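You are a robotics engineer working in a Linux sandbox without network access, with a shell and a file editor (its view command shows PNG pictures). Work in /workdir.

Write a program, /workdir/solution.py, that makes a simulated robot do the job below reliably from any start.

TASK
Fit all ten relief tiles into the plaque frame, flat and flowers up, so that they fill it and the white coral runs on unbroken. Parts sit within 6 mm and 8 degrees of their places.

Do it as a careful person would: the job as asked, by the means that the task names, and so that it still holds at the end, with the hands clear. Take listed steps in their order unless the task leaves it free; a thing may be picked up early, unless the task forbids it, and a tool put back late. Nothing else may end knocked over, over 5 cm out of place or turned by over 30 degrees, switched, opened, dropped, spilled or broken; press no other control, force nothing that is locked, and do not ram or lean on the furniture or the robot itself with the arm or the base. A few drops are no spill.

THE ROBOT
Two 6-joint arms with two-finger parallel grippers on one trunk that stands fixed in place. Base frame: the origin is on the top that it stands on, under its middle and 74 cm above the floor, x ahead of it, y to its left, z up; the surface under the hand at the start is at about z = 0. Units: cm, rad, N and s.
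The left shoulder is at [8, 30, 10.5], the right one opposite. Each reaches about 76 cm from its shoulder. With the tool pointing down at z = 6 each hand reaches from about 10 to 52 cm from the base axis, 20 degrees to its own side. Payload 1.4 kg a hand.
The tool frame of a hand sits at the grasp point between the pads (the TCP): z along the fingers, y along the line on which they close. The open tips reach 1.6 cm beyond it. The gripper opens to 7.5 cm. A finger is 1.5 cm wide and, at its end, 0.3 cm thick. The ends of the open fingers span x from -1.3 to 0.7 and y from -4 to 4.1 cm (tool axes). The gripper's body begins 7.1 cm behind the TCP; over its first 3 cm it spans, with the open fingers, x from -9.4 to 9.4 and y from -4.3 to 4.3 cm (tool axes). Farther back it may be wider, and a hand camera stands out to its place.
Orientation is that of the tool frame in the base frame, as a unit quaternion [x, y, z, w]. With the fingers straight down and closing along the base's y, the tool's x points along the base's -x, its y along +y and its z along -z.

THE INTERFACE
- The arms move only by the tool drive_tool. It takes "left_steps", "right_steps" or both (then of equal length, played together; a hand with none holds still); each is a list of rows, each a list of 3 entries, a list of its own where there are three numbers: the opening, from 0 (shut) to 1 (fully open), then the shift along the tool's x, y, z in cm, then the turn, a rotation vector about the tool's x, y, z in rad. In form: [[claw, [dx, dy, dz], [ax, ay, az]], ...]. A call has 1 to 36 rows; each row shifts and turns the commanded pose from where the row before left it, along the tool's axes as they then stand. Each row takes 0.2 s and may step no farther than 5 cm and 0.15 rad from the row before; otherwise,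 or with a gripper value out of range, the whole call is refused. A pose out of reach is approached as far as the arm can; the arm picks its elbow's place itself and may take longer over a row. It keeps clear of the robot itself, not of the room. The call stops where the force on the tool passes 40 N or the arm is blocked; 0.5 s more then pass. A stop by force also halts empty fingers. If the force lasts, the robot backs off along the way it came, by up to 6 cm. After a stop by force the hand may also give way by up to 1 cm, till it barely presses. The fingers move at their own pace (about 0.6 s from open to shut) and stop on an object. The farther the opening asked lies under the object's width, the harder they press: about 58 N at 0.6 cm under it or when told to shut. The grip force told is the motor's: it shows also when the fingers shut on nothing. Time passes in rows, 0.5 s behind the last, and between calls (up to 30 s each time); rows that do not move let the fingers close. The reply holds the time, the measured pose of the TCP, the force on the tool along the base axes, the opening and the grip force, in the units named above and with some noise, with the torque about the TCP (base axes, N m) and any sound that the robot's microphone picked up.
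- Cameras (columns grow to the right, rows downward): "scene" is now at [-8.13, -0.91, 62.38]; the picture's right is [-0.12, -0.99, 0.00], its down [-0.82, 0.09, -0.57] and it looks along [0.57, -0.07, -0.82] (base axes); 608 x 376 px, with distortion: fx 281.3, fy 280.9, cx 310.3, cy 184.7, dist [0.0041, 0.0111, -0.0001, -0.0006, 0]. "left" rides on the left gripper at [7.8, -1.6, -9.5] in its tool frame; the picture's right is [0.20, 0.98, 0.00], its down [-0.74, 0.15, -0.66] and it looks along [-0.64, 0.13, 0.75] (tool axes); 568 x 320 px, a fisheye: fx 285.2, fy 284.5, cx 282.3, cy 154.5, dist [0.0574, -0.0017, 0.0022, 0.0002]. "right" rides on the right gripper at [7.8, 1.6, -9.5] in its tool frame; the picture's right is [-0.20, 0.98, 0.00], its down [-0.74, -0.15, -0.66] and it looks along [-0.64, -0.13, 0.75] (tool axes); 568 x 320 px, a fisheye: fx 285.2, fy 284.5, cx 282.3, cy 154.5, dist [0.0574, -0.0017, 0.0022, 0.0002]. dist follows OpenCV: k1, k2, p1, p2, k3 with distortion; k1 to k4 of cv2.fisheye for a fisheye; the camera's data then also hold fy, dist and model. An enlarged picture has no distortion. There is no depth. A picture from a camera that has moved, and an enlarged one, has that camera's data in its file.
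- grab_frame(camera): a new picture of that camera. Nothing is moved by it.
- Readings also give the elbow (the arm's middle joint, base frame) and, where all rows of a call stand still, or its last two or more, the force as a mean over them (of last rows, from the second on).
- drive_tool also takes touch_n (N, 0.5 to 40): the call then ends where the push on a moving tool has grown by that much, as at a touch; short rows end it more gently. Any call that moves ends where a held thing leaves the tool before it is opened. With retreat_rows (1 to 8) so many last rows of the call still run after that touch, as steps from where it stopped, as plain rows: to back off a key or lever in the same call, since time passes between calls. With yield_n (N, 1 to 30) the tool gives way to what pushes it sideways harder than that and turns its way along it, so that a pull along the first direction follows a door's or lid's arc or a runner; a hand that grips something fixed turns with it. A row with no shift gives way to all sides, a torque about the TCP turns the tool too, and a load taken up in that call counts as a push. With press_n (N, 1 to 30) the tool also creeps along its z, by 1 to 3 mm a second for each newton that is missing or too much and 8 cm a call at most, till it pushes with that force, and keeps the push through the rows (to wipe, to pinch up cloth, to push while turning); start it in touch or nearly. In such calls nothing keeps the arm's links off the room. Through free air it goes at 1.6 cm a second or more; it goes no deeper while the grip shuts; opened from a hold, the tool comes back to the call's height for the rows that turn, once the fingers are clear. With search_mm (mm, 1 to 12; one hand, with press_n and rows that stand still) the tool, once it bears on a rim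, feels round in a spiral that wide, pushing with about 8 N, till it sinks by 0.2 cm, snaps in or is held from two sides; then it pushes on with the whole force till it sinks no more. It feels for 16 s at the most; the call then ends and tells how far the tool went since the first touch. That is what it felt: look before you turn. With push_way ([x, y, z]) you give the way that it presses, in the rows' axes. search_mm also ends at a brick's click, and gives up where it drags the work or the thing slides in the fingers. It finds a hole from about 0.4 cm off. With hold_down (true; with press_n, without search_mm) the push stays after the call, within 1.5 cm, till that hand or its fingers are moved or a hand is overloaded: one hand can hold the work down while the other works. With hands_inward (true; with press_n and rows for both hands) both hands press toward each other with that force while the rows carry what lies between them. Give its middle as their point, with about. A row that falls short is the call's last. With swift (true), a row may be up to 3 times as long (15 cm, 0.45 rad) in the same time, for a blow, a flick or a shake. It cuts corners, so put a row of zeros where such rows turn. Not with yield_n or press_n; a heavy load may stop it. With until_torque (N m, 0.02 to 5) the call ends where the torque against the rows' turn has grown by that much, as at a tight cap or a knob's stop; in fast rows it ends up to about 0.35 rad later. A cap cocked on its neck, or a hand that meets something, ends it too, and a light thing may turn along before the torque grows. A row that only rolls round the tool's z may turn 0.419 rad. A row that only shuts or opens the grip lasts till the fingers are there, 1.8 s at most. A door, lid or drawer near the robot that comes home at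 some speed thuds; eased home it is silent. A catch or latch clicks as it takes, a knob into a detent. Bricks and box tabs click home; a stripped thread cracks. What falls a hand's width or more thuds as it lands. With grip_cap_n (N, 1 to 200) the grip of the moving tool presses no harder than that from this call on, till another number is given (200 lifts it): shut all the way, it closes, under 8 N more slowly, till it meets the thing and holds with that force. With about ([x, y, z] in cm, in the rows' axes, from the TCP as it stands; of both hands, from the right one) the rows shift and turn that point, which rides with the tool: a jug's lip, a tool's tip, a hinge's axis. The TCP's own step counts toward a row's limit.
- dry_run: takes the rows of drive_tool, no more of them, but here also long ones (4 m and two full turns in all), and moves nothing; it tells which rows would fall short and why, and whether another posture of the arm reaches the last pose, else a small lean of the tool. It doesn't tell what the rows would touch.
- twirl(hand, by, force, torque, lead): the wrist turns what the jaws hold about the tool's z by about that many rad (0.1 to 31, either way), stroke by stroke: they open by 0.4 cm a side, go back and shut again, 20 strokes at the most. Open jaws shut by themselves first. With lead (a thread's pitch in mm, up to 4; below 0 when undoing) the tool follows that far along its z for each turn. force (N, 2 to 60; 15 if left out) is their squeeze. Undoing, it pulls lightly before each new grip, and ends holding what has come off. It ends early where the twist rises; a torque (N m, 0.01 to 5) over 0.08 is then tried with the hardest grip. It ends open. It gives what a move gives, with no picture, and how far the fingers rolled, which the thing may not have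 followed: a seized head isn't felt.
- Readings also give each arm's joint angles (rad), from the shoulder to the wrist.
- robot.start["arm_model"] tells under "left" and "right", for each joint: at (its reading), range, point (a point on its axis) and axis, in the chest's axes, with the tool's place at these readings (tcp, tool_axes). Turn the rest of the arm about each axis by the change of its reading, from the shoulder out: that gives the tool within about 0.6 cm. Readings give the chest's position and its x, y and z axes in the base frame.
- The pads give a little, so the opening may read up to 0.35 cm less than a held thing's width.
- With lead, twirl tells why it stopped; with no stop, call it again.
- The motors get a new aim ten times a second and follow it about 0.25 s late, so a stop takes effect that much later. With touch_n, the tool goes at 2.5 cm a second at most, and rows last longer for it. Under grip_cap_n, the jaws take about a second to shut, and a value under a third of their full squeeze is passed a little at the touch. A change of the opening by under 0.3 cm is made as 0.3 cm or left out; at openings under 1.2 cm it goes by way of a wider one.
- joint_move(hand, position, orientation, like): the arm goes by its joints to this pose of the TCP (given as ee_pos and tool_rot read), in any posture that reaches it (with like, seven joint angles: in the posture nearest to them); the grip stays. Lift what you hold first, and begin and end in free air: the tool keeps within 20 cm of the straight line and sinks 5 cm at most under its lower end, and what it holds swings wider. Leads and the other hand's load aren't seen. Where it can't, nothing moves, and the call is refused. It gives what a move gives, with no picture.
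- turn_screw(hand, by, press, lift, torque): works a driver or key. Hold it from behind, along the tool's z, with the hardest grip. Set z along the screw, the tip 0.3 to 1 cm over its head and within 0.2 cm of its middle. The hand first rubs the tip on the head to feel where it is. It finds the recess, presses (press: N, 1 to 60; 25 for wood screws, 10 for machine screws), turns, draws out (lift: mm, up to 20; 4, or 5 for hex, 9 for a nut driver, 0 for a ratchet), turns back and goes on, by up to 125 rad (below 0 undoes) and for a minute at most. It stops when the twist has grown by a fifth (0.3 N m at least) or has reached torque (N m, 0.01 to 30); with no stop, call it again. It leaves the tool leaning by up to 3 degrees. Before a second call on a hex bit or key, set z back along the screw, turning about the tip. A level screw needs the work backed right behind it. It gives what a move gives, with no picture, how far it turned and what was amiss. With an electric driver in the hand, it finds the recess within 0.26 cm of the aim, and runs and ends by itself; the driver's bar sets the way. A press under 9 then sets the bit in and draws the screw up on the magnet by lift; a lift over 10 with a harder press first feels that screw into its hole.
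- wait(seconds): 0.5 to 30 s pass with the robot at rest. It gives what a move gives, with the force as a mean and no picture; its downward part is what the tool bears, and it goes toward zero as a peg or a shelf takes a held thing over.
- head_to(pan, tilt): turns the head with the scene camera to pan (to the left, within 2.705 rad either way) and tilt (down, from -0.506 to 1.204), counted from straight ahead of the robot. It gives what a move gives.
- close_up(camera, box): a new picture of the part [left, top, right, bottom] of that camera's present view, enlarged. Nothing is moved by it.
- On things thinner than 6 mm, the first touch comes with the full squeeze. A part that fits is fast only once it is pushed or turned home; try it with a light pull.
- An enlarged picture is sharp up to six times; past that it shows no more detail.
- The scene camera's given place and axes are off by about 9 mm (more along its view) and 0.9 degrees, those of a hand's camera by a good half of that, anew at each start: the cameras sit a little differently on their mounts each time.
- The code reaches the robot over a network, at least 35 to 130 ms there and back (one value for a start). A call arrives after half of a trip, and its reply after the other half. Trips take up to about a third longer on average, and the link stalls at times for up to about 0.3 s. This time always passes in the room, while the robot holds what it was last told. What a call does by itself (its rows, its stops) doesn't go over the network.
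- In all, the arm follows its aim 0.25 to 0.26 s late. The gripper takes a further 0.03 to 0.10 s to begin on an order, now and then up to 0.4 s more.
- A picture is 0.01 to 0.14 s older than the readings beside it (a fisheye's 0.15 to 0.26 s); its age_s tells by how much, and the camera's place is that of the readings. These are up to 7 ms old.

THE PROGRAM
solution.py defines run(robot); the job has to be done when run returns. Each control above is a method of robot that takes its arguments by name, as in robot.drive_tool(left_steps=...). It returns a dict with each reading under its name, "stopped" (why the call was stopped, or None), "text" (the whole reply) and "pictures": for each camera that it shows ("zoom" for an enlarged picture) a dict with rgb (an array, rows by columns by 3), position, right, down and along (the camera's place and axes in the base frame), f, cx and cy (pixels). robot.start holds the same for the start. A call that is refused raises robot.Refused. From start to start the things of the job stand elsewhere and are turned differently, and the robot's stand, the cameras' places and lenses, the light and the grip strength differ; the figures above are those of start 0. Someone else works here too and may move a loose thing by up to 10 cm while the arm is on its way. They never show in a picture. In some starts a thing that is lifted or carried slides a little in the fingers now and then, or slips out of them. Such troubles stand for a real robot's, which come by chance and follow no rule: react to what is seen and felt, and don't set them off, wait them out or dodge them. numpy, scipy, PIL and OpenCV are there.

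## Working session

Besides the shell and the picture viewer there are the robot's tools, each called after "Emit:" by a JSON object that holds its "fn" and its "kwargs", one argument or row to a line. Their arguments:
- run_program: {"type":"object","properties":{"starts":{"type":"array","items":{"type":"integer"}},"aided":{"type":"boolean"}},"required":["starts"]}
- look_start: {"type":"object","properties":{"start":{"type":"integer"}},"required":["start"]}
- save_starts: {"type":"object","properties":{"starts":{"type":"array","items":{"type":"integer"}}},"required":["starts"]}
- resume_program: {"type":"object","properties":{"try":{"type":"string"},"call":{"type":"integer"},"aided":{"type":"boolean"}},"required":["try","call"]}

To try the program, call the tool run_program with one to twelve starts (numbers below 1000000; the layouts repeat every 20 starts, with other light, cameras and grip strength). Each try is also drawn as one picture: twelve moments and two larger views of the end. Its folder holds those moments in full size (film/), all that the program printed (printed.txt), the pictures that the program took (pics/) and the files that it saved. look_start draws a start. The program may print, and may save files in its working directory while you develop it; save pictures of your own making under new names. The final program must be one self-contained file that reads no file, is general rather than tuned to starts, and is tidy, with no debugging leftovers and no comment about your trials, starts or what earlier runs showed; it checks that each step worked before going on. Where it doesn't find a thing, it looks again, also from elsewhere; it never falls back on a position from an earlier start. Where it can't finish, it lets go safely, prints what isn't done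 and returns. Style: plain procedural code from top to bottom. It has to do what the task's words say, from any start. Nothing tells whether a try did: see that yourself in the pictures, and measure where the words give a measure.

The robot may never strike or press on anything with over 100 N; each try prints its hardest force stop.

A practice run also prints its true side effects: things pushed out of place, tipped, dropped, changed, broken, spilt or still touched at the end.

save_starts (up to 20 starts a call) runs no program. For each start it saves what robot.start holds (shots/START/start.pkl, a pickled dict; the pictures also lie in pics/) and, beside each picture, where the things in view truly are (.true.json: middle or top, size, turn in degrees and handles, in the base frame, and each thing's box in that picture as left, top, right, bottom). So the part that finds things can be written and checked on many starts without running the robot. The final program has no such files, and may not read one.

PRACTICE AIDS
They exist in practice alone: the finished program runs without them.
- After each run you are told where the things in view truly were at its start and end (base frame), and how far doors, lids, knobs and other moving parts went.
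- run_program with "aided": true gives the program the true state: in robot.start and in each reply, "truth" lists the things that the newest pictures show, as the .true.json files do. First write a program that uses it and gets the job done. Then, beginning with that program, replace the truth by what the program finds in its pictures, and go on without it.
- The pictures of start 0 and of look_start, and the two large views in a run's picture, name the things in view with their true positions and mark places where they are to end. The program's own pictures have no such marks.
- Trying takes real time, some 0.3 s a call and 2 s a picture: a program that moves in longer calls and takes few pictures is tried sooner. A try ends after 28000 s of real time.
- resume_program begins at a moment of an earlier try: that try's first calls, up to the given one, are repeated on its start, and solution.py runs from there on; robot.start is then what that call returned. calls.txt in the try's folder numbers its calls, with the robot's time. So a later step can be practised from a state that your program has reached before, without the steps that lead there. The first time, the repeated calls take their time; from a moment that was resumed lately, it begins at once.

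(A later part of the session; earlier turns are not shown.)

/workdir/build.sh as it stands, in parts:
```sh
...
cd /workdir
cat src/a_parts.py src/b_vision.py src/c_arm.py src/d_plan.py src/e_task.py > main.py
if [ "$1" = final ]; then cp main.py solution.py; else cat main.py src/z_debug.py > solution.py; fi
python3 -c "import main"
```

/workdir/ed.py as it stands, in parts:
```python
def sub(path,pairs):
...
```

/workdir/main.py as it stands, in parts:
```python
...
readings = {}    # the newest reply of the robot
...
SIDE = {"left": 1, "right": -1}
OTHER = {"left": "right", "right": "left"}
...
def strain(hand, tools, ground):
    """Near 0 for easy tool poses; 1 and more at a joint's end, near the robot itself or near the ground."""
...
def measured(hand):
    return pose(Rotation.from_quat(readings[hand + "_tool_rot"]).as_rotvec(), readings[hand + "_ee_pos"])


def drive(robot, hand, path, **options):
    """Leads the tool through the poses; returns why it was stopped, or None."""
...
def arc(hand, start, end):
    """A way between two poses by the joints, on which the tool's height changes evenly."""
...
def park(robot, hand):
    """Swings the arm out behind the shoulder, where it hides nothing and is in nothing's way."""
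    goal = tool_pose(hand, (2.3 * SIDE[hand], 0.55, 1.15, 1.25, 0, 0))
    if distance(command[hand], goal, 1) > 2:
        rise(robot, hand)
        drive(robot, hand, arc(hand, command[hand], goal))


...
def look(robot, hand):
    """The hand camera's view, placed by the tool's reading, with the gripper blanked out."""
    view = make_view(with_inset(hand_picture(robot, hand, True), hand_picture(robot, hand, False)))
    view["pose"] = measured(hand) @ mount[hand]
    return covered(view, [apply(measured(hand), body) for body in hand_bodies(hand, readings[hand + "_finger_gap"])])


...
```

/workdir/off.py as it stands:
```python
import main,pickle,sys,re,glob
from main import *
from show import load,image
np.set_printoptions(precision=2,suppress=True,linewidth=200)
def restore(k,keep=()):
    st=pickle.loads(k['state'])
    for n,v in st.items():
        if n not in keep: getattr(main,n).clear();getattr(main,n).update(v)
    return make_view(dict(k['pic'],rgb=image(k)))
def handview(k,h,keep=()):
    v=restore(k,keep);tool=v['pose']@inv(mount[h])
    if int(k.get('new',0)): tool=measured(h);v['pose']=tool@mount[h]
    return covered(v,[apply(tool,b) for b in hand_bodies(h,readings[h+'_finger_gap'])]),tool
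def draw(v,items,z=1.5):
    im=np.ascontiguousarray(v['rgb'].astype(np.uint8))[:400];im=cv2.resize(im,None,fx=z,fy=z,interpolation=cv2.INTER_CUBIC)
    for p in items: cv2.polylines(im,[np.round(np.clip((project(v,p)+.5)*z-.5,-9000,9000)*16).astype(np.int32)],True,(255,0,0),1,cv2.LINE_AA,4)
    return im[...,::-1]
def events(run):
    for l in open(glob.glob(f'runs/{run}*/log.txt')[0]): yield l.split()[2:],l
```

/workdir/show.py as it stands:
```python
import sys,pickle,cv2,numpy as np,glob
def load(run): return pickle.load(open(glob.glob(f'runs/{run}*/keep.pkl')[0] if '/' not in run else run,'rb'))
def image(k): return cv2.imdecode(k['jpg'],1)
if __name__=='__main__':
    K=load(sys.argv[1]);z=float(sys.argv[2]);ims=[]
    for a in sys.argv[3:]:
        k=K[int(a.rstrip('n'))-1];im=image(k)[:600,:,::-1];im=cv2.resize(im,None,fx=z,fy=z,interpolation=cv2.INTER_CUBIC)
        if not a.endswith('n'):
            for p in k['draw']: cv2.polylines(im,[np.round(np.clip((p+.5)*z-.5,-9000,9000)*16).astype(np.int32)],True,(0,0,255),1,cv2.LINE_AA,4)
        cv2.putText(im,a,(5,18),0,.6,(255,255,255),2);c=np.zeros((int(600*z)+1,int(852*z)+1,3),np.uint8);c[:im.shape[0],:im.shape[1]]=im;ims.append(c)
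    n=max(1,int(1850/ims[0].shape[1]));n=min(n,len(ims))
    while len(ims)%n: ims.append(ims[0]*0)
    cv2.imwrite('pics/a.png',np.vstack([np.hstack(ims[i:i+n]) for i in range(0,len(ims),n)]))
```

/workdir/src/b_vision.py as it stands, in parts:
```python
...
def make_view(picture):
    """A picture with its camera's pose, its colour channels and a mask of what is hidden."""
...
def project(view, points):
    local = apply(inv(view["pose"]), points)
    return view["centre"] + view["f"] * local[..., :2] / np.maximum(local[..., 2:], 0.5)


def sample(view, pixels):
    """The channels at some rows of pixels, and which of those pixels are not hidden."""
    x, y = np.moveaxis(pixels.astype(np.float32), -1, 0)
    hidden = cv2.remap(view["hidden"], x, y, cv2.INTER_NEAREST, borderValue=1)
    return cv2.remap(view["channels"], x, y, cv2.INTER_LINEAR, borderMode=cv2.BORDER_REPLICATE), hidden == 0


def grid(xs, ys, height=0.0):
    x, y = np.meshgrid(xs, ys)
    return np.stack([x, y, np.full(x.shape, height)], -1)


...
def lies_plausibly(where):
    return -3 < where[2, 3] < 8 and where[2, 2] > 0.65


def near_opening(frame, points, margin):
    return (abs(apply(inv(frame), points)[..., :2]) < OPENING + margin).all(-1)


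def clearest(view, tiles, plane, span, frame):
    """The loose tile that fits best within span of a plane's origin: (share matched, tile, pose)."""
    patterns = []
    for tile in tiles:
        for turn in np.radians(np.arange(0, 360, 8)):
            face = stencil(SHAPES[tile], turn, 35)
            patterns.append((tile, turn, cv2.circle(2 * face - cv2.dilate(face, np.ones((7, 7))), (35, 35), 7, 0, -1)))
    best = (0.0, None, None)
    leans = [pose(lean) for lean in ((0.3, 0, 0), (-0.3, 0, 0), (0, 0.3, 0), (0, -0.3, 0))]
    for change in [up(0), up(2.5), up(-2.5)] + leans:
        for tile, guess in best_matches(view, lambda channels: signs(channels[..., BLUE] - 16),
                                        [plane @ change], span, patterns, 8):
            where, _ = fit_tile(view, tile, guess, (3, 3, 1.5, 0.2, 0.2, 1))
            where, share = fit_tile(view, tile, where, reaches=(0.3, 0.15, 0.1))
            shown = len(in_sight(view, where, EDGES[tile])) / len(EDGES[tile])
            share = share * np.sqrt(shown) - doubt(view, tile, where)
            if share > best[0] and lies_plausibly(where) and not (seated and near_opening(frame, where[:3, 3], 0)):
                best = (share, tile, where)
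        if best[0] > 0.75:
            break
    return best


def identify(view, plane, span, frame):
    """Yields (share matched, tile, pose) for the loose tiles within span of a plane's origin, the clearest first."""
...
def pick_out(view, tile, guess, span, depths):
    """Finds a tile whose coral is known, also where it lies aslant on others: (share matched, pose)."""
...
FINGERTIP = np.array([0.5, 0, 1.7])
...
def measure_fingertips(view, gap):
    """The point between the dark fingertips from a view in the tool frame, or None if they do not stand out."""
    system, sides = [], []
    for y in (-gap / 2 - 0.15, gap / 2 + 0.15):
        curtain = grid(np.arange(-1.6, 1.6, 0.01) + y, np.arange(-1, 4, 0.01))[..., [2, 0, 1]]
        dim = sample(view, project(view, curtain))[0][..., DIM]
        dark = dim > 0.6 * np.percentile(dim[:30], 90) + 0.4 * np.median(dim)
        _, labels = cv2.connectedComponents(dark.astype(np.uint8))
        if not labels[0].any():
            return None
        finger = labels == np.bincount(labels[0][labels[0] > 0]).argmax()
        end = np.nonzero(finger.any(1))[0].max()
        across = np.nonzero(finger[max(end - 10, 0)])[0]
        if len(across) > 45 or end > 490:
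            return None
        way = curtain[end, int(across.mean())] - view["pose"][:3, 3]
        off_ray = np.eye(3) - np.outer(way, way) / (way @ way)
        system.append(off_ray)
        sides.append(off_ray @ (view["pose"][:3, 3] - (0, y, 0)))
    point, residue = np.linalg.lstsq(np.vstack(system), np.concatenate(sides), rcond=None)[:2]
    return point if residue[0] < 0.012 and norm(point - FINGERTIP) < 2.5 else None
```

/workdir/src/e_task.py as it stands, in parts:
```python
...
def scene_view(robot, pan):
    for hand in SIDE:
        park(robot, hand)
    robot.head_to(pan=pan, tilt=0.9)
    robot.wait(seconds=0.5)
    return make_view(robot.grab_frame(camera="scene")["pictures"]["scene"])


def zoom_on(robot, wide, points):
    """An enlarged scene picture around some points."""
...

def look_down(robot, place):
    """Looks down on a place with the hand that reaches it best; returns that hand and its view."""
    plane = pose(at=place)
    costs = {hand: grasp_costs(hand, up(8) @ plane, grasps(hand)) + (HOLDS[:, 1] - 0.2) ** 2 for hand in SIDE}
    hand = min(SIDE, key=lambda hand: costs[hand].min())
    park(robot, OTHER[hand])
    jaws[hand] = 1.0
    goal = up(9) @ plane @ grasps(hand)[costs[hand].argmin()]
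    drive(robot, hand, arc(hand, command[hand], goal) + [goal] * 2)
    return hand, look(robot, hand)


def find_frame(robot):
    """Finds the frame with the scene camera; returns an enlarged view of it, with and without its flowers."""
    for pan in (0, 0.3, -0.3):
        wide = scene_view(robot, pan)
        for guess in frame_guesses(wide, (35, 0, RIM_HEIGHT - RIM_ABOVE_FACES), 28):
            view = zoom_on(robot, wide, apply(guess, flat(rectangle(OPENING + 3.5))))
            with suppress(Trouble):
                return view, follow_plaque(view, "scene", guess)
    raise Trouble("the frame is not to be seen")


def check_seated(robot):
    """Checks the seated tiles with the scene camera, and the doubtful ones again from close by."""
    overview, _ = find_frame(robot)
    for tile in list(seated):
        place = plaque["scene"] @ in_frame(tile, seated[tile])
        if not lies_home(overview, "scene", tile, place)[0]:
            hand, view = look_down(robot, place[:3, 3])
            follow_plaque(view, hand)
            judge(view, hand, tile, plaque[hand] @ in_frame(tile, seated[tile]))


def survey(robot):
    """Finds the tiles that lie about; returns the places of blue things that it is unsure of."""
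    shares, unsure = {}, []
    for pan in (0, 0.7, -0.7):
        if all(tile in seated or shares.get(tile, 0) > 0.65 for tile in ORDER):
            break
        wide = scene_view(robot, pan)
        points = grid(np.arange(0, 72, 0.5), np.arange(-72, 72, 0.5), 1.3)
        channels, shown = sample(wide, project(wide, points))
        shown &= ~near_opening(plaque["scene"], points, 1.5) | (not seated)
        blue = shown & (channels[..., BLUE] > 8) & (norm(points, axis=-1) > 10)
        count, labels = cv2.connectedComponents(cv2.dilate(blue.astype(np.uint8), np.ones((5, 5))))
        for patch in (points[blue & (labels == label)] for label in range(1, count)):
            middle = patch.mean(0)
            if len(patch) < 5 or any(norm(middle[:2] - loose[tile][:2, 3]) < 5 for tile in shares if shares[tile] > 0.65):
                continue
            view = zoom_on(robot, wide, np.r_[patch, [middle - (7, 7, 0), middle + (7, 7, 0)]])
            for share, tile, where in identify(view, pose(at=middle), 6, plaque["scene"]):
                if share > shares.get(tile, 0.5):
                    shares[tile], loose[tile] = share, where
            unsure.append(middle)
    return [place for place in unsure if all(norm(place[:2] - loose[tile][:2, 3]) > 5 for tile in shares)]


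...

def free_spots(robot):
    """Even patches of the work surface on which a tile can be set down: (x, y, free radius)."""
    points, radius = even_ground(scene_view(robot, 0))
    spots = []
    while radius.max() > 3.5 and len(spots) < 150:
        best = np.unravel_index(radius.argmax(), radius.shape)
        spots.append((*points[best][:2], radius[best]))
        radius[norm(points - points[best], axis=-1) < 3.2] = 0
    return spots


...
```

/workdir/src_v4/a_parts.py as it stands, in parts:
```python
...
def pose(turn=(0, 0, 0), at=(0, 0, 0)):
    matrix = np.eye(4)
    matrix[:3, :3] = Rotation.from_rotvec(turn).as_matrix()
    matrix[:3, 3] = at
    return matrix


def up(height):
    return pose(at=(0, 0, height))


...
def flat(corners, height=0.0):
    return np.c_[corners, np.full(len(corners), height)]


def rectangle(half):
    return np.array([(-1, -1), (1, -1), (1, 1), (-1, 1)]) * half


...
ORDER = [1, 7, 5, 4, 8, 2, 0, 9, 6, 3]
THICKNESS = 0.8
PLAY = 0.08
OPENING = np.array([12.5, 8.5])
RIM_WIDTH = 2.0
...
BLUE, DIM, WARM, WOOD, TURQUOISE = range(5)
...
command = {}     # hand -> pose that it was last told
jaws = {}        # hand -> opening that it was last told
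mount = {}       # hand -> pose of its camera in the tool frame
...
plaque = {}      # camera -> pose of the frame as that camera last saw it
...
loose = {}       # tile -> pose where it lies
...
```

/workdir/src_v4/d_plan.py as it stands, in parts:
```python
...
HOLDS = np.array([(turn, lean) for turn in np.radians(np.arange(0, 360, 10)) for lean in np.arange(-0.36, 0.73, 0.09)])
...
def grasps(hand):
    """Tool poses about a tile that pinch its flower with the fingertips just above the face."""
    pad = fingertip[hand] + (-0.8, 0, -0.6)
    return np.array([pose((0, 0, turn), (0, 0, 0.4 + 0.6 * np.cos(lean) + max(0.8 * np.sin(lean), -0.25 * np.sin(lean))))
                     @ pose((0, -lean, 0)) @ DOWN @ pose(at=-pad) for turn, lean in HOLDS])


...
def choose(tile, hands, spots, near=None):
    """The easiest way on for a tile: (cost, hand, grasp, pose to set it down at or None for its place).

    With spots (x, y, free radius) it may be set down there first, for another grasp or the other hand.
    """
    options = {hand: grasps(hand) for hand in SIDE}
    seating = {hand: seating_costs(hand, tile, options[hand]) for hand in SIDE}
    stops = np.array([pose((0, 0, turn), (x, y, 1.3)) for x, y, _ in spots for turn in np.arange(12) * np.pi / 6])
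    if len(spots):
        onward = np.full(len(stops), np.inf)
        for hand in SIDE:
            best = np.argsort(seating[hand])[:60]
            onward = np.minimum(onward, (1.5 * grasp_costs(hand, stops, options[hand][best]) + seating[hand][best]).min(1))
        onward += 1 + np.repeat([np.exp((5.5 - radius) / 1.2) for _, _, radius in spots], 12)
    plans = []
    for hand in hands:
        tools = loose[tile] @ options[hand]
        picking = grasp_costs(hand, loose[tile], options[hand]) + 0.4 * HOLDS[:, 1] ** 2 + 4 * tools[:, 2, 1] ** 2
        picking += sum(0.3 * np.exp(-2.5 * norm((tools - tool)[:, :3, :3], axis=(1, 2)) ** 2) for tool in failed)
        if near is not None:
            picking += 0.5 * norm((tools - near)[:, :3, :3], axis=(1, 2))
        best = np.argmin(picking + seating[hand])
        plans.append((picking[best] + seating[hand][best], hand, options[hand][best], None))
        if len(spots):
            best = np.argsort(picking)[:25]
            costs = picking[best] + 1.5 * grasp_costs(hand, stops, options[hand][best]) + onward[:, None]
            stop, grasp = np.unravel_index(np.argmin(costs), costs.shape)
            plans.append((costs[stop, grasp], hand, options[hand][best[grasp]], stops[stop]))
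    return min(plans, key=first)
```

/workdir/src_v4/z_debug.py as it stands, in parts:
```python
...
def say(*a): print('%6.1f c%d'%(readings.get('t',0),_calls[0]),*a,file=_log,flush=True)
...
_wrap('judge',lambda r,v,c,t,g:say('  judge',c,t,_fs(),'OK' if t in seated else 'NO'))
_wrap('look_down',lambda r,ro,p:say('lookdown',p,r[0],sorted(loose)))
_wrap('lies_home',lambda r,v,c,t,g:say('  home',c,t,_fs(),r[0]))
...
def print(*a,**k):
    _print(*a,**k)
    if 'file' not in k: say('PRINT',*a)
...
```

View /workdir/pics/a.png

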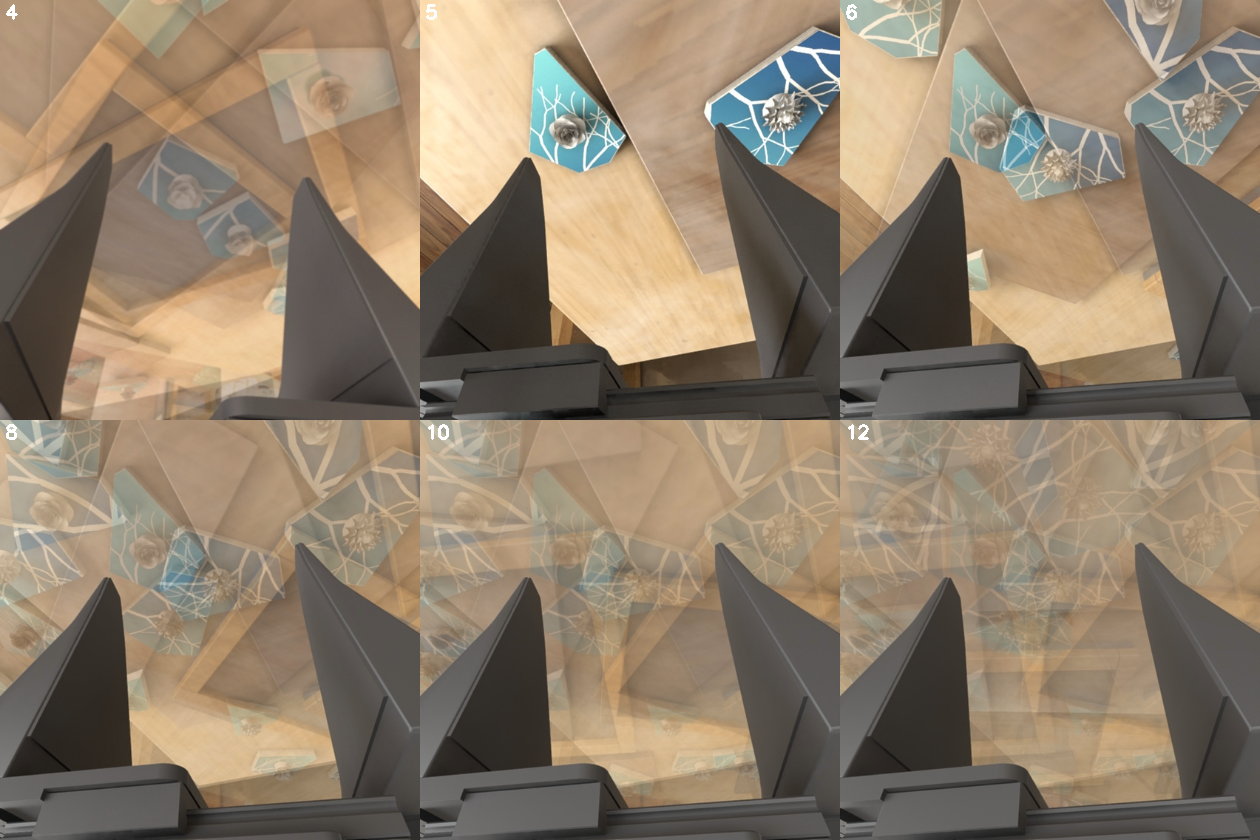

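```bash
cd /workdir && cat > /tmp/ft.py <<'E'
import sys;sys.path.insert(0,'/workdir')
from off import *
import inspect
src=inspect.getsource(main.measure_fingertips).replace("if len(across) > 45 or end > 490:","info.append((int(end),len(across),int(across.mean())))\n        if 0:").replace("return point if residue[0] < 0.012 and norm(point - FINGERTIP) < 2.5 else None","return point,residue")
info=[];exec(src)
for f in sorted(glob.glob('runs/01[0678]_*/keep.pkl')):
    run=f.split('/')[1];K=load(f);last=None;out=[]
    for w,l in events(run):
        if w and w[0]=='tips': last=int(w[1])
        if w and w[0]=='tip':
            k=K[last-1];v=restore(k);v['pose']=inv(measured(w[1]))@v['pose'];info.clear()
            r=measure_fingertips(v,readings[w[1]+'_finger_gap']);out.append('%s %s %.4f %s'%(w[1][0],r[0],r[1][0],info))
    print(run[4:],' | '.join(out))
E
python3 /tmp/ft.py
```

```text
start1 l [ 0.46 -0.27  1.22] 0.0005 [(285, 28, 118), (291, 31, 167)] | r [ 0.49 -0.01  1.45] 0.0003 [(322, 30, 121), (317, 28, 174)]
start2 l [-0.26 -0.19  2.18] 0.0000 [(279, 27, 149), (279, 30, 123)] | r [1.14 0.13 2.11] 0.0000 [(499, 13, 85), (499, 50, 213)]
start3 l [ 0.57 -0.75  1.87] 0.0028 [(368, 22, 64), (383, 27, 126)] | r [0.68 0.13 1.73] 0.0014 [(388, 23, 118), (377, 27, 195)]
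start4 l [0.31 0.94 1.93] 0.0014 [(344, 27, 248), (334, 32, 278)] | r [ 1.16 -0.2   1.81] 0.0013 [(474, 32, 42), (486, 31, 178)]
start11 l [ 0.21 -0.06  1.17] 0.0072 [(236, 27, 149), (257, 30, 172)] | r [ 0.72 -0.13  1.36] 0.0002 [(350, 33, 90), (346, 31, 170)]
start12 l [ 0.53 -0.12  1.23] 0.0002 [(302, 26, 129), (298, 29, 185)] | r [ 0.51 -0.33  2.1 ] 0.0000 [(391, 30, 87), (393, 26, 142)]
start13 l [-0.11 -0.08  1.87] 0.0011 [(267, 25, 156), (275, 29, 146)] | r [0.6  0.1  1.81] 0.0024 [(369, 22, 127), (383, 27, 191)]
start6 l [0.95 0.65 1.18] 0.0009 [(371, 33, 201), (362, 23, 308)] | r [0.6  0.38 0.77] 0.0007 [(266, 35, 155), (259, 28, 220)]
start15 l [ 1.05 -0.2   0.71] 0.0012 [(331, 24, 101), (321, 32, 219)] | r [0.81 0.5  1.02] 0.0010 [(330, 31, 151), (321, 29, 243)]
start16 l [0.22 0.19 2.  ] 0.0001 [(332, 24, 173), (334, 28, 196)] | r [ 0.23 -0.2   1.81] 0.0064 [(305, 27, 127), (326, 25, 148)]
start17 l [0.81 0.28 1.03] 0.0008 [(319, 28, 165), (327, 31, 255)] | r [0.79 0.19 1.94] 0.0013 [(419, 20, 121), (430, 27, 209)]
start19 l [0.93 0.62 2.11] 0.0060 [(453, 24, 200), (477, 25, 307)] | r [ 0.61 -0.09  0.93] 0.0001 [(284, 31, 103), (281, 27, 170)]
start20 l [ 1.11 -0.23  0.38] 0.0000 [(304, 20, 94), (304, 30, 225)] | r [-0.41 -0.49  2.61] 0.0001 [(299, 21, 142), (301, 26, 102)]
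start21 l [0.58 0.71 1.31] 0.0000 [(316, 30, 219), (317, 27, 281)] | r [ 0.25 -0.26  1.52] 0.0004 [(292, 28, 113), (287, 27, 140)]
start22 l [ 0.17 -0.43  0.84] 0.0001 [(208, 28, 111), (205, 30, 128)] | r [0.12 0.44 1.99] 0.0001 [(318, 29, 196), (315, 28, 208)]
start23 l [0.1  0.37 1.9 ] 0.0001 [(303, 25, 195), (306, 29, 205)] | r [-0.12 -0.32  1.98] 0.0000 [(280, 29, 137), (281, 27, 125)]
start24 l [0.64 0.28 1.13] 0.0001 [(307, 27, 171), (305, 30, 239)] | r [ 0.85 -0.12  1.24] 0.0045 [(369, 28, 75), (349, 29, 174)]
start25 l [1.19 0.15 0.76] 0.0021 [(365, 17, 139), (351, 30, 276)] | r [ 0.8  -0.11  0.99] 0.0000 [(321, 28, 83), (321, 29, 173)]
start27 l [0.19 0.12 1.68] 0.0007 [(292, 29, 167), (299, 31, 187)] | r [ 1.02 -0.42  1.3 ] 0.0011 [(398, 31, 27), (388, 28, 146)]
start28 l [-0.05 -0.02  2.17] 0.0010 [(313, 27, 159), (305, 31, 153)] | r [ 0.24 -0.11  1.81] 0.0001 [(318, 31, 131), (315, 27, 156)]
start29 l [-0.04 -0.29  0.96] 0.0000 [(190, 27, 132), (191, 29, 128)] | r [ 0.71 -0.27  1.94] 0.0022 [(403, 27, 78), (417, 29, 155)]
start30 l [1.11 0.07 1.26] 0.0007 [(397, 18, 129), (405, 31, 257)] | r [ 0.89 -0.3   2.31] 0.0010 [(478, 13, 58), (488, 27, 157)]
start34 l [ 1.62 -0.13  0.39] 0.0002 [(388, 27, 86), (393, 31, 286)] | r [1.65 0.19 1.11] 0.0000 [(499, 32, 32), (499, 48, 242)]
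start38 l [0.48 0.96 1.79] 0.0013 [(357, 28, 246), (347, 31, 295)] | r [ 1.11 -0.43  0.8 ] 0.0021 [(345, 33, 22), (359, 29, 150)]
```

```bash
cd /workdir && python3 - <<'E'
from ed import sub
sub('src/b_vision.py',[
("return -3 < where[2, 3] < 8","return -5 < where[2, 3] < 8"),
("curtain = grid(np.arange(-1.6, 1.6, 0.01) + y, np.arange(-1, 4, 0.01))[..., [2, 0, 1]]","curtain = grid(np.arange(-2.6, 2.6, 0.01) + y, np.arange(-1, 6.5, 0.01))[..., [2, 0, 1]]"),
("if len(across) > 45 or end > 490:","if len(across) > 45 or end > len(curtain) - 10:"),
("    leans = [pose(lean) for lean in ((0.3, 0, 0), (-0.3, 0, 0), (0, 0.3, 0), (0, -0.3, 0))]\n",
 "    leans = [pose((0.33 * np.cos(way), 0.33 * np.sin(way), 0)) for way in np.arange(8) * np.pi / 4]\n"),
("def clearest(view, tiles, plane, span, frame):",'''def blue_patches(view, frame):
    """The points of each patch of blue glaze on the table, leaving out the frame once it holds tiles."""
    points = grid(np.arange(0, 72, 0.5), np.arange(-72, 72, 0.5), LYING)
    channels, shown = sample(view, project(view, points))
    shown &= ~near_opening(frame, points, RIM_WIDTH + 1) | (not seated)
    blue = shown & (channels[..., BLUE] > 8) & (norm(points, axis=-1) > 10)
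    count, labels = cv2.connectedComponents(cv2.dilate(blue.astype(np.uint8), np.ones((5, 5))))
    patches = [points[blue & (labels == label)] for label in range(1, count)]
    return [patch for patch in patches if len(patch) >= 5]


def clearest(view, tiles, plane, span, frame):'''),
])
sub('src/a_parts.py',[("THICKNESS = 0.8\n","THICKNESS = 0.8\nLYING = 1.3    # about the height of a loose tile's face\n")])
sub('src/d_plan.py',[("(x, y, 1.3)","(x, y, LYING)")])
sub('src/e_task.py',[
(("def look_down(robot, place):","def find_frame(robot):"),'''def look_down(robot, place, steepness):
    """Looks down on a place with the hand that reaches it best; returns that hand and its view."""
    plans = []
    for hand in SIDE:
        for closer in (0, 0.35, 0.7):
            tools = pose(at=place) @ up(9) @ grasps(hand)
            aside = (tools @ mount[hand])[:, :2, 3] - place[:2]
            tools[:, :2, 3] -= steepness * closer * aside
            costs = strain(hand, tools, place[2] + 5) + (HOLDS[:, 1] - 0.2) ** 2
            costs += steepness * (1 - closer) * norm(aside, axis=1) / 10
            plans.append((costs.min(), hand, tools[costs.argmin()]))
    _, hand, goal = min(plans, key=first)
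    park(robot, OTHER[hand])
    jaws[hand] = 1.0
    drive(robot, hand, arc(hand, command[hand], goal) + [goal] * 2)
    return hand, look(robot, hand)


'''),
("look_down(robot, place[:3, 3])","look_down(robot, place[:3, 3], 0)"),
(("def survey(robot):","def free_spots(robot):"),'''def away_from(place, others):
    return all(norm(place[:2] - other[:2]) > 5 for other in others)


def survey(robot):
    """Finds the tiles that lie about; returns the places of blue things that it is unsure of."""
    shares, unsure = {}, []
    for pan, ahead, span in [(0, 36, 72)] + [(pan, ahead, 28) for pan in (0.7, -0.7, 0) for ahead in (20, 52)]:
        if all(tile in seated or shares.get(tile, 0) > 0.65 for tile in ORDER):
            break
        wide = scene_view(robot, pan)
        section = zoom_on(robot, wide, flat(rectangle((0.7 * span, span))) + (ahead, 65 * pan, 0))
        for patch in blue_patches(section, plaque["scene"]):
            middle = patch.mean(0)
            if away_from(middle, unsure + [loose[tile][:3, 3] for tile in shares if shares[tile] > 0.65]):
                view = zoom_on(robot, wide, np.r_[patch, [middle - (7, 7, 0), middle + (7, 7, 0)]])
                for share, tile, where in identify(view, pose(at=middle), 6, plaque["scene"]):
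                    if share > shares.get(tile, 0.5):
                        # The scene camera judges distance badly, and too high a guess is the safer one.
                        shares[tile], loose[tile] = share, up(max(LYING - where[2, 3], 0)) @ where
                unsure.append(middle)
    return [place for place in unsure if away_from(place, [loose[tile][:3, 3] for tile in shares])]


def search(robot, tile):
    """Looks for a tile with the scene camera, and then all over the table with the hands' cameras."""
    places = survey(robot) + [np.array([x, y, LYING]) for x in (24, 46) for y in (-48, -24, 0, 24, 48)]
    if tile not in loose and tile in coral:
        share, where = pick_out(find_frame(robot)[1], tile, plaque["scene"] @ up(2), 16, (-2, 2))
        if share > 0.45:
            loose[tile] = where
    visited = []
    while places and tile not in loose and len(visited) < 25:
        visited.append(places.pop(0))
        hand, view = look_down(robot, visited[-1], 1)
        frame = plaque.get(hand, plaque["scene"])
        for share, found, where in identify(view, pose(at=visited[-1]), 15, frame):
            if share > 0.55:
                loose.setdefault(found, where)
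        known = visited + [where[:3, 3] for where in loose.values()]
        middles = [patch.mean(0) for patch in blue_patches(view, frame)]
        places = [middle for middle in middles if norm(middle - visited[-1]) < 22 and away_from(middle, known)] + places


'''),
])
sub('src/z_debug.py',[("lambda r,ro,p:say('lookdown',p,r[0],sorted(loose))","lambda r,ro,p,s:say('lookdown',p,r[0],sorted(loose),(measured(r[0])@mount[r[0]])[:3,3],measured(r[0])[:3,3])")])
E
cat ed.py; grep -n "def find_frame\|def free_spots" src/e_task.py; ./build.sh; sed -i 's/if len(across) > 45 or end > 490:/if len(across) > 45 or end > len(curtain) - 10:/' /tmp/ft.py; python3 /tmp/ft.py | cut -c1-200; cat mkexp.py x_drop.py
```

```text
def sub(path,pairs):
    s=open(path).read()
    for a,b in pairs:
        if isinstance(a,tuple):
            i=s.index(a[0]);j=s.index(a[1],i) if a[1] else len(s);s=s[:i]+b+s[j:]
        else:
            assert s.count(a)==1,(a,s.count(a));s=s.replace(a,b)
    open(path,'w').write(s)
40:def find_frame(robot):
106:def free_spots(robot):
start1 l [-0.18  0.38  2.65] 0.1376 [(385, 9, 299), (292, 33, 267)] | r [ 0.49 -0.01  1.47] 0.0005 [(324, 31, 221), (318, 28, 274)]
start2 l [-0.27 -0.19  2.17] 0.0000 [(278, 25, 249), (279, 30, 223)] | r [1.34 0.07 2.1 ] 0.0011 [(532, 33, 161), (543, 29, 315)]
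start3 l [ 0.56 -0.74  1.88] 0.0025 [(369, 26, 165), (383, 29, 226)] | r [0.67 0.13 1.74] 0.0012 [(388, 26, 219), (378, 28, 295)]
start4 l [0.31 0.94 1.93] 0.0014 [(344, 27, 348), (334, 32, 378)] | r [ 1.16 -0.21  1.81] 0.0011 [(475, 32, 141), (486, 34, 277)]
start11 l [ 0.23 -0.07  1.15] 0.0079 [(236, 28, 248), (258, 29, 273)] | r [ 0.74 -0.12  1.35] 0.0001 [(351, 32, 189), (348, 31, 271)]
start12 l [ 0.54 -0.12  1.22] 0.0001 [(302, 26, 229), (299, 29, 286)] | r [ 0.51 -0.33  2.1 ] 0.0000 [(391, 30, 187), (393, 27, 242)]
start13 l [-0.1  -0.08  1.87] 0.0013 [(268, 28, 255), (277, 30, 246)] | r [0.61 0.1  1.82] 0.0018 [(372, 27, 226), (384, 29, 291)]
start6 l [0.56 1.08 1.9 ] 0.0142 [(396, 27, 357), (362, 34, 412)] | r [0.61 0.38 0.77] 0.0009 [(267, 37, 254), (259, 28, 320)]
start15 l [ 1.06 -0.2   0.71] 0.0017 [(333, 24, 200), (321, 34, 319)] | r [0.82 0.5  1.01] 0.0014 [(332, 31, 250), (321, 31, 343)]
start16 l [0.22 0.2  1.99] 0.0000 [(333, 26, 273), (333, 28, 296)] | r [ 0.24 -0.2   1.81] 0.0064 [(306, 26, 226), (327, 25, 248)]
start17 l [0.81 0.27 1.05] 0.0006 [(320, 29, 265), (327, 30, 354)] | r [0.81 0.19 1.92] 0.0018 [(420, 17, 219), (433, 29, 309)]
start19 l [0.93 0.63 2.12] 0.0055 [(455, 28, 301), (478, 26, 408)] | r [ 0.63 -0.08  0.9 ] 0.0001 [(284, 32, 202), (282, 23, 272)]
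start20 l [ 1.12 -0.23  0.39] 0.0000 [(307, 20, 193), (305, 30, 325)] | r [-0.4  -0.49  2.59] 0.0001 [(299, 22, 241), (301, 26, 202)]
start21 l [0.58 0.71 1.31] 0.0000 [(317, 30, 319), (316, 27, 381)] | r [ 0.26 -0.27  1.52] 0.0002 [(293, 30, 212), (289, 26, 240)]
start22 l [ 0.17 -0.43  0.83] 0.0001 [(207, 28, 211), (205, 31, 228)] | r [0.12 0.44 1.99] 0.0001 [(318, 29, 296), (315, 28, 308)]
start23 l [0.1  0.37 1.91] 0.0001 [(304, 26, 295), (306, 31, 305)] | r [-0.12 -0.33  1.99] 0.0000 [(281, 29, 236), (282, 28, 224)]
start24 l [0.64 0.28 1.13] 0.0000 [(306, 27, 271), (305, 31, 339)] | r [ 0.85 -0.12  1.24] 0.0045 [(369, 27, 175), (349, 31, 274)]
start25 l [1.02 0.31 1.04] 0.0022 [(367, 34, 263), (353, 30, 377)] | r [ 0.8 -0.1  1. ] 0.0000 [(321, 31, 184), (322, 29, 274)]
start27 l [0.19 0.12 1.68] 0.0007 [(292, 29, 267), (299, 31, 287)] | r [ 1.04 -0.42  1.28] 0.0007 [(398, 32, 126), (390, 28, 247)]
start28 l [-0.05 -0.02  2.17] 0.0016 [(315, 27, 259), (305, 31, 253)] | r [ 0.24 -0.11  1.8 ] 0.0002 [(319, 32, 230), (315, 29, 256)]
start29 l [-0.04 -0.31  0.97] 0.0001 [(190, 26, 231), (192, 30, 227)] | r [ 0.69 -0.26  1.96] 0.0025 [(402, 31, 180), (417, 30, 255)]
start30 l [1.11 0.07 1.27] 0.0007 [(398, 19, 229), (406, 32, 357)] | r [ 1.03 -0.35  2.14] 0.0000 [(491, 14, 137), (491, 31, 256)]
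start34 l [ 1.63 -0.13  0.39] 0.0001 [(390, 26, 185), (393, 31, 386)] | r [1.87 0.15 1.07] 0.0002 [(546, 17, 100), (540, 26, 347)]
start38 l [0.01 1.4  2.6 ] 0.0101 [(374, 8, 399), (348, 32, 395)] | r [ 1.11 -0.44  0.8 ] 0.0018 [(346, 33, 121), (359, 30, 249)]
import sys,pickle,base64,subprocess,zlib
from show import load
run,pic,body=sys.argv[1],int(sys.argv[2]),sys.argv[3]
subprocess.run('./build.sh',shell=True)
st=pickle.loads(load(run)[pic-1]['state']);del st['readings']
import numpy as np
st={n:{k:(v.tolist() if hasattr(v,'tolist') else v) for k,v in d.items()} for n,d in st.items()}
open('solution.py','a').write(f'''
_STATE={base64.b64encode(zlib.compress(pickle.dumps(st)))!r}
def _restore(robot):
    import base64,zlib
    for n,d in _pk.loads(zlib.decompress(base64.b64decode(_STATE))).items():
        globals()[n].clear();globals()[n].update({{k:np.array(v) if isinstance(v,list) else v for k,v in d.items()}})
    readings.update(robot.wait(seconds=0.5));robot.start=dict(pictures={{h:dict(rgb=np.zeros((320,568,3))) for h in SIDE}})
'''+' '*0+''.join(f'{a}\n' for a in sys.argv[4:])+open(body).read())
def _run(robot):
    _restore(robot);hand=HAND;tile=TILE;rng=np.random.default_rng(SEED)
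    options=grasps(hand);held=None
    for n in range(N):
        if n:
            for k in range(4):
                try:
                    if tile not in loose: search(robot,tile)
                    if tile not in loose: break
                    hand,grasp,spot=approach(robot,tile)
                    if tile in seated: say('FELL IN');del seated[tile];loose[tile]=plaque[hand]@in_frame(tile,0)
                    take_hold(robot,hand,tile,grasp);grip=lift(robot,hand,tile,grasp);del loose[tile];say('RECOVERED',k);break
                except Trouble as e: say('TROUBLE',e);let_go(robot)
            if not holds_flower(hand): say('GAVE UP');return
        else:
            view,tool=look(robot,hand),measured(hand);grasp=max(options,key=lambda g:fit_tile(view,tile,tool@inv(g))[1]);grip=inv(grasp)
        if n==N-1 and N>1: break
        for _ in range(100):
            goal=plaque[hand]@planar((rng.uniform(-11,11),rng.uniform(-7,7),rng.uniform(-1.5,1.5)))@up(5.8)@inv(grip)
            if strain(hand,goal,2)<.6: break
        path=arc(hand,command[hand],goal);drive(robot,hand,path[:-2]);jaws[hand]=.6;drive(robot,hand,path[-2:]+[goal])
        fallen=measured(hand)@inv(grasp);loose[tile]=pose((0,0,heading(fallen)),(*fallen[:2,3],3));say('DROP',n,_d(loose[tile]),_d(inv(plaque[hand])@loose[tile]))
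        let_go(robot)
        if N==1:
            for turn in (0,.6,-.6):
                g=nudge(raised(hand,loose[tile]@grasp,7.5),np.array([0,0,0,0,0,turn]));drive(robot,hand,arc(hand,command[hand],g)+[g]);v,_=look(robot,hand);follow_plaque(v,hand)
            find_frame(robot);return
    seat(robot,hand,tile,grip);rise(robot,hand);check_seated(robot);say('END',sorted(seated))
```

```bash
cd /workdir && ls runs/018_start34/pics | head -6; ls runs/018_start34/pics | wc -l; du -sh runs; df -h /workdir | tail -1
```

```text
000_left.json
000_left.png
000_right.json
000_right.png
000_scene.json
000_scene.png
678
5.7G	runs
/dev/vda        252G  7.2G   75G   9% /
```

```bash
cd /workdir && ls runs/018_start34/pics | sed -n 7,30p | tr '\n' ' '; cat > /tmp/ft2.py <<'E'
import sys;sys.path.insert(0,'/workdir')
from off import *
import inspect,json
src=inspect.getsource(main.measure_fingertips).replace("if len(across) > 45 or end > len(curtain) - 10:","info.append((int(end),len(across),int(across.mean())))\n        if 0:").replace("return point if residue[0] < 0.012 and norm(point - FINGERTIP) < 2.5 else None","return point,residue")
info=[];exec(src)
import os
if not os.path.exists('/tmp/cal.pkl'):
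  D=[]
  for f in sorted(glob.glob('runs/01[0678]_*/keep.pkl')):
    run=f.split('/')[1];K=load(f);ids=[];Z=sorted(glob.glob(f'runs/{run}/pics/*zoom*.png'))
    for w,l in events(run):
        if w and w[0]=='tips': ids.append(int(w[1]))
        if w and w[0]=='tip':
            k=K[ids[-1]-1];v=restore(k);D.append((run,w[1],k['pic'],inv(measured(w[1]))@v['pose'],readings[w[1]+'_finger_gap'],[cv2.imread(Z[i-1])[...,::-1] for i in ids],l.split('[')[1].strip()));ids=[]
  pickle.dump(D,open('/tmp/cal.pkl','wb'))
for run,h,pic,P,gap,ims,old in pickle.load(open('/tmp/cal.pkl','rb')):
    out=[]
    for n in (2,3,4):
        v=make_view(dict(pic,rgb=np.max(ims[:n],0)));v['pose']=P;info.clear();r=measure_fingertips(v,gap);out.append('%s %.4f'%(r[0],r[1][0]))
    print(run[4:],h[0],'['+old,' | '.join(out),[i[1] for i in info])
E
python3 /tmp/ft2.py
```

```text
005_zoom.json 005_zoom.png 007_zoom.json 007_zoom.png 010_zoom.json 010_zoom.png 012_zoom.json 012_zoom.png 018_zoom.json 018_zoom.png 020_zoom.json 020_zoom.png 023_zoom.json 023_zoom.png 025_zoom.json 025_zoom.png 028_zoom.json 028_zoom.png 030_zoom.json 030_zoom.png 033_zoom.json 033_zoom.png 037_zoom.json 037_zoom.png start1 l [0.46 -0.27  1.22] [ 0.46 -0.27  1.23] 0.0005 | [ 0.46 -0.27  1.23] 0.0005 | [ 0.45 -0.27  1.24] 0.0009 [32, 31]
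start1 r [0.49 -0.01  1.45] [0.56 0.02 1.42] 0.0008 | [ 0.51 -0.01  1.45] 0.0001 | [ 0.51 -0.    1.43] 0.0007 [30, 27]
start2 l [-0.26 -0.19  2.18] [-0.26 -0.19  2.17] 0.0000 | [-0.27 -0.19  2.17] 0.0000 | [-0.27 -0.19  2.17] 0.0000 [26, 31]
start2 r [0.5 0.  1.7] [1.37 0.05 2.06] 0.0007 | [1.37 0.05 2.05] 0.0009 | [1.36 0.05 2.07] 0.0009 [23, 33]
start3 l [0.56 -0.74  1.89] [ 0.57 -0.75  1.87] 0.0025 | [ 0.58 -0.75  1.87] 0.0025 | [ 0.56 -0.74  1.89] 0.0028 [28, 30]
start3 r [0.68 0.13 1.73] [0.68 0.13 1.75] 0.0007 | [0.68 0.13 1.75] 0.0007 | [0.67 0.13 1.74] 0.0012 [25, 28]
start4 l [0.31 0.94 1.93] [0.32 0.94 1.92] 0.0012 | [0.32 0.94 1.92] 0.0012 | [0.32 0.94 1.92] 0.0014 [27, 33]
start4 r [1.15 -0.2   1.83] [ 1.17 -0.21  1.8 ] 0.0011 | [ 1.17 -0.21  1.8 ] 0.0011 | [ 1.16 -0.22  1.81] 0.0011 [30, 34]
start11 l [0.21 -0.06  1.17] [ 0.21 -0.06  1.17] 0.0079 | [ 0.22 -0.07  1.17] 0.0065 | [ 0.21 -0.06  1.17] 0.0079 [30, 31]
start11 r [0.72 -0.13  1.37] [ 0.72 -0.13  1.36] 0.0008 | [ 0.73 -0.13  1.36] 0.0006 | [ 0.73 -0.14  1.37] 0.0003 [32, 28]
start12 l [0.53 -0.12  1.22] [ 0.54 -0.13  1.22] 0.0007 | [ 0.54 -0.13  1.22] 0.0009 | [ 0.52 -0.12  1.24] 0.0001 [28, 30]
start12 r [0.51 -0.33  2.1 ] [ 0.53 -0.31  2.08] 0.0001 | [ 0.53 -0.31  2.08] 0.0001 | [ 0.53 -0.31  2.08] 0.0001 [29, 24]
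start13 l [-0.11 -0.09  1.87] [-0.13 -0.09  1.9 ] 0.0006 | [-0.13 -0.09  1.91] 0.0004 | [-0.13 -0.09  1.91] 0.0011 [29, 32]
start13 r [0.6  0.11 1.81] [ 0.37 -0.35  3.05] 0.6058 | [0.5  0.13 1.96] 0.0079 | [0.49 0.13 1.96] 0.0046 [14, 30]
start6 l [0.92 0.68 1.23] [1.95 0.46 0.86] 1.0123 | [1.95 0.47 0.87] 1.0078 | [1.08 0.58 0.98] 0.0009 [31, 32]
start6 r [0.6  0.38 0.77] [0.6  0.37 0.78] 0.0009 | [0.6  0.37 0.78] 0.0009 | [0.6  0.37 0.78] 0.0007 [32, 30]
start15 l [1.04 -0.19  0.72] [ 1.05 -0.19  0.72] 0.0023 | [ 1.05 -0.19  0.73] 0.0017 | [ 1.04 -0.19  0.73] 0.0008 [28, 34]
start15 r [0.8  0.49 1.03] [0.82 0.5  1.02] 0.0006 | [0.82 0.5  1.02] 0.0006 | [0.81 0.5  1.02] 0.0010 [31, 30]
start16 l [0.21 0.19 2.  ] [-0.    0.35  2.35] 0.0010 | [0.21 0.19 2.02] 0.0002 | [0.2  0.19 2.01] 0.0000 [27, 30]
start16 r [0.23 -0.21  1.81] [ 0.13 -0.18  1.94] 0.0117 | [ 0.13 -0.18  1.94] 0.0117 | [ 0.22 -0.2   1.84] 0.0058 [22, 28]
start17 l [0.81 0.28 1.03] [0.33 1.06 2.64] 0.4827 | [0.79 0.28 1.06] 0.0005 | [0.8  0.27 1.05] 0.0008 [29, 33]
start17 r [0.81 0.19 1.92] [0.78 0.2  1.99] 0.0024 | [0.8  0.2  1.97] 0.0027 | [0.82 0.19 1.92] 0.0018 [16, 27]
start19 l [0.92 0.63 2.13] [0.92 0.63 2.13] 0.0060 | [0.93 0.62 2.13] 0.0055 | [0.92 0.63 2.14] 0.0060 [28, 30]
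start19 r [0.63 -0.08  0.91] [ 0.64 -0.08  0.89] 0.0001 | [ 0.64 -0.08  0.89] 0.0001 | [ 0.62 -0.09  0.92] 0.0002 [31, 26]
start20 l [1.11 -0.22  0.39] [1.09 0.07 1.07] 0.2670 | [ 1.1  -0.23  0.4 ] 0.0000 | [ 1.11 -0.24  0.38] 0.0000 [23, 34]
start20 r [-0.4  -0.49  2.59] [-0.53 -0.46  2.75] 0.0022 | [-0.52 -0.47  2.74] 0.0026 | [-0.53 -0.47  2.74] 0.0026 [12, 26]
start21 l [0.59 0.7  1.29] [0.17 1.   2.1 ] 1.6408 | [0.54 1.15 2.24] 0.4565 | [0.25 1.16 2.21] 0.0881 [10, 31]
start21 r [0.26 -0.27  1.52] [ 0.3  -0.25  1.48] 0.0000 | [ 0.3  -0.25  1.48] 0.0000 | [ 0.26 -0.27  1.51] 0.0004 [26, 29]
start22 l [0.17 -0.43  0.84] [ 0.17 -0.44  0.84] 0.0001 | [ 0.18 -0.44  0.82] 0.0001 | [ 0.18 -0.44  0.82] 0.0001 [28, 33]
start22 r [0.12 0.44 1.99] [0.12 0.44 1.99] 0.0001 | [0.12 0.44 1.99] 0.0001 | [0.12 0.44 1.99] 0.0001 [25, 30]
start23 l [0.09 0.38 1.92] [0.1  0.37 1.91] 0.0000 | [0.11 0.37 1.91] 0.0000 | [0.09 0.37 1.93] 0.0001 [26, 32]
start23 r [-0.13 -0.33  2.  ] [-0.1  -0.32  1.97] 0.0000 | [-0.1  -0.32  1.98] 0.0000 | [-0.11 -0.33  1.99] 0.0000 [30, 27]
start24 l [0.66 0.28 1.11] [0.67 0.28 1.09] 0.0000 | [0.63 0.27 1.15] 0.0000 | [0.63 0.27 1.15] 0.0000 [26, 36]
start24 r [0.85 -0.11  1.24] [ 0.87 -0.11  1.24] 0.0036 | [ 0.86 -0.11  1.25] 0.0036 | [ 0.84 -0.12  1.26] 0.0050 [29, 33]
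start25 l [1.19 0.16 0.75] [1.03 0.25 0.91] 0.0030 | [1.04 0.25 0.91] 0.0009 | [-0.39  2.35  4.66] 1.4913 [7, 32]
start25 r [0.8  -0.11  1.  ] [ 0.77 -0.12  1.03] 0.0000 | [ 0.78 -0.12  1.01] 0.0000 | [ 0.78 -0.12  1.01] 0.0000 [26, 32]
start27 l [0.19 0.12 1.68] [0.2  0.12 1.67] 0.0004 | [0.21 0.11 1.66] 0.0005 | [0.19 0.12 1.68] 0.0015 [30, 31]
start27 r [1.03 -0.41  1.29] [ 1.04 -0.42  1.3 ] 0.0009 | [ 1.04 -0.42  1.3 ] 0.0009 | [ 1.05 -0.42  1.28] 0.0009 [29, 28]
start28 l [-0.05 -0.02  2.17] [-0.03 -0.03  2.16] 0.0023 | [-0.03 -0.03  2.16] 0.0023 | [-0.06 -0.01  2.19] 0.0008 [31, 32]
start28 r [0.24 -0.11  1.8 ] [ 0.25 -0.53  2.75] 0.5214 | [ 0.26 -0.11  1.79] 0.0001 | [ 0.26 -0.11  1.78] 0.0007 [28, 27]
start29 l [-0.04 -0.29  0.96] [-0.05 -0.3   0.98] 0.0000 | [-0.05 -0.3   0.98] 0.0000 | [-0.05 -0.3   0.98] 0.0000 [27, 33]
start29 r [0.71 -0.27  1.94] [ 0.71 -0.27  1.97] 0.0036 | [ 0.71 -0.27  1.97] 0.0036 | [ 0.7  -0.26  1.96] 0.0029 [21, 30]
start30 l [1.11 0.07 1.26] [1.38 0.37 1.97] 0.7297 | [1.12 0.06 1.26] 0.0002 | [1.1  0.07 1.29] 0.0007 [22, 32]
start30 r [0.89 -0.3   2.32] [ 0.89 -0.31  2.35] 0.0008 | [ 1.03 -0.35  2.15] 0.0000 | [ 0.89 -0.31  2.32] 0.0012 [14, 31]
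start34 l [1.63 -0.13  0.38] [ 1.62 -0.14  0.4 ] 0.0000 | [ 1.62 -0.14  0.41] 0.0000 | [ 1.61 -0.14  0.41] 0.0000 [27, 36]
start34 r [0.5 0.  1.7] [1.73 0.18 1.28] 0.0004 | [1.73 0.18 1.27] 0.0003 | [1.74 0.19 1.25] 0.0002 [15, 27]
start38 l [0.48 0.96 1.79] [0.53 0.93 1.76] 0.0042 | [0.56 0.93 1.77] 0.0108 | [0.47 0.97 1.81] 0.0013 [29, 32]
start38 r [1.11 -0.43  0.8 ] [ 1.18 -0.42  0.73] 0.0038 | [ 1.11 -0.44  0.8 ] 0.0018 | [ 1.11 -0.44  0.79] 0.0011 [29, 30]
```

```bash
cd /workdir && cat > /tmp/ft3.py <<'E'
import sys;sys.path.insert(0,'/workdir')
from off import *
want=['21 l','25 l','13 r','20 r','30 r','34 r','6 l','38 l','17 r']
rows=[[],[]]
for run,h,pic,P,gap,ims,old in pickle.load(open('/tmp/cal.pkl','rb')):
    if run[9:]+' '+h[0] not in want: continue
    for j,f in enumerate((np.mean,np.max)):
        rgb=f(ims[:4],0).astype(np.uint8);v=make_view(dict(pic,rgb=rgb));v['pose']=P;col=[]
        for y in (-gap/2-.15,gap/2+.15):
            c=grid(np.arange(-2.6,2.6,.025)+y,np.arange(-1,6.5,.03))[...,[2,0,1]];p=project(v,c).astype(np.float32)
            im=cv2.remap(rgb,p[...,0],p[...,1],1)[...,::-1].copy();cv2.putText(im,run[9:]+h[0],(3,240),0,.6,(255,0,0),2);col.append(im)
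        rows[j].append(np.vstack(col))
cv2.imwrite('pics/a.png',np.vstack([np.hstack(r) for r in rows]))
E
python3 /tmp/ft3.py
```

```text
(no output)
```

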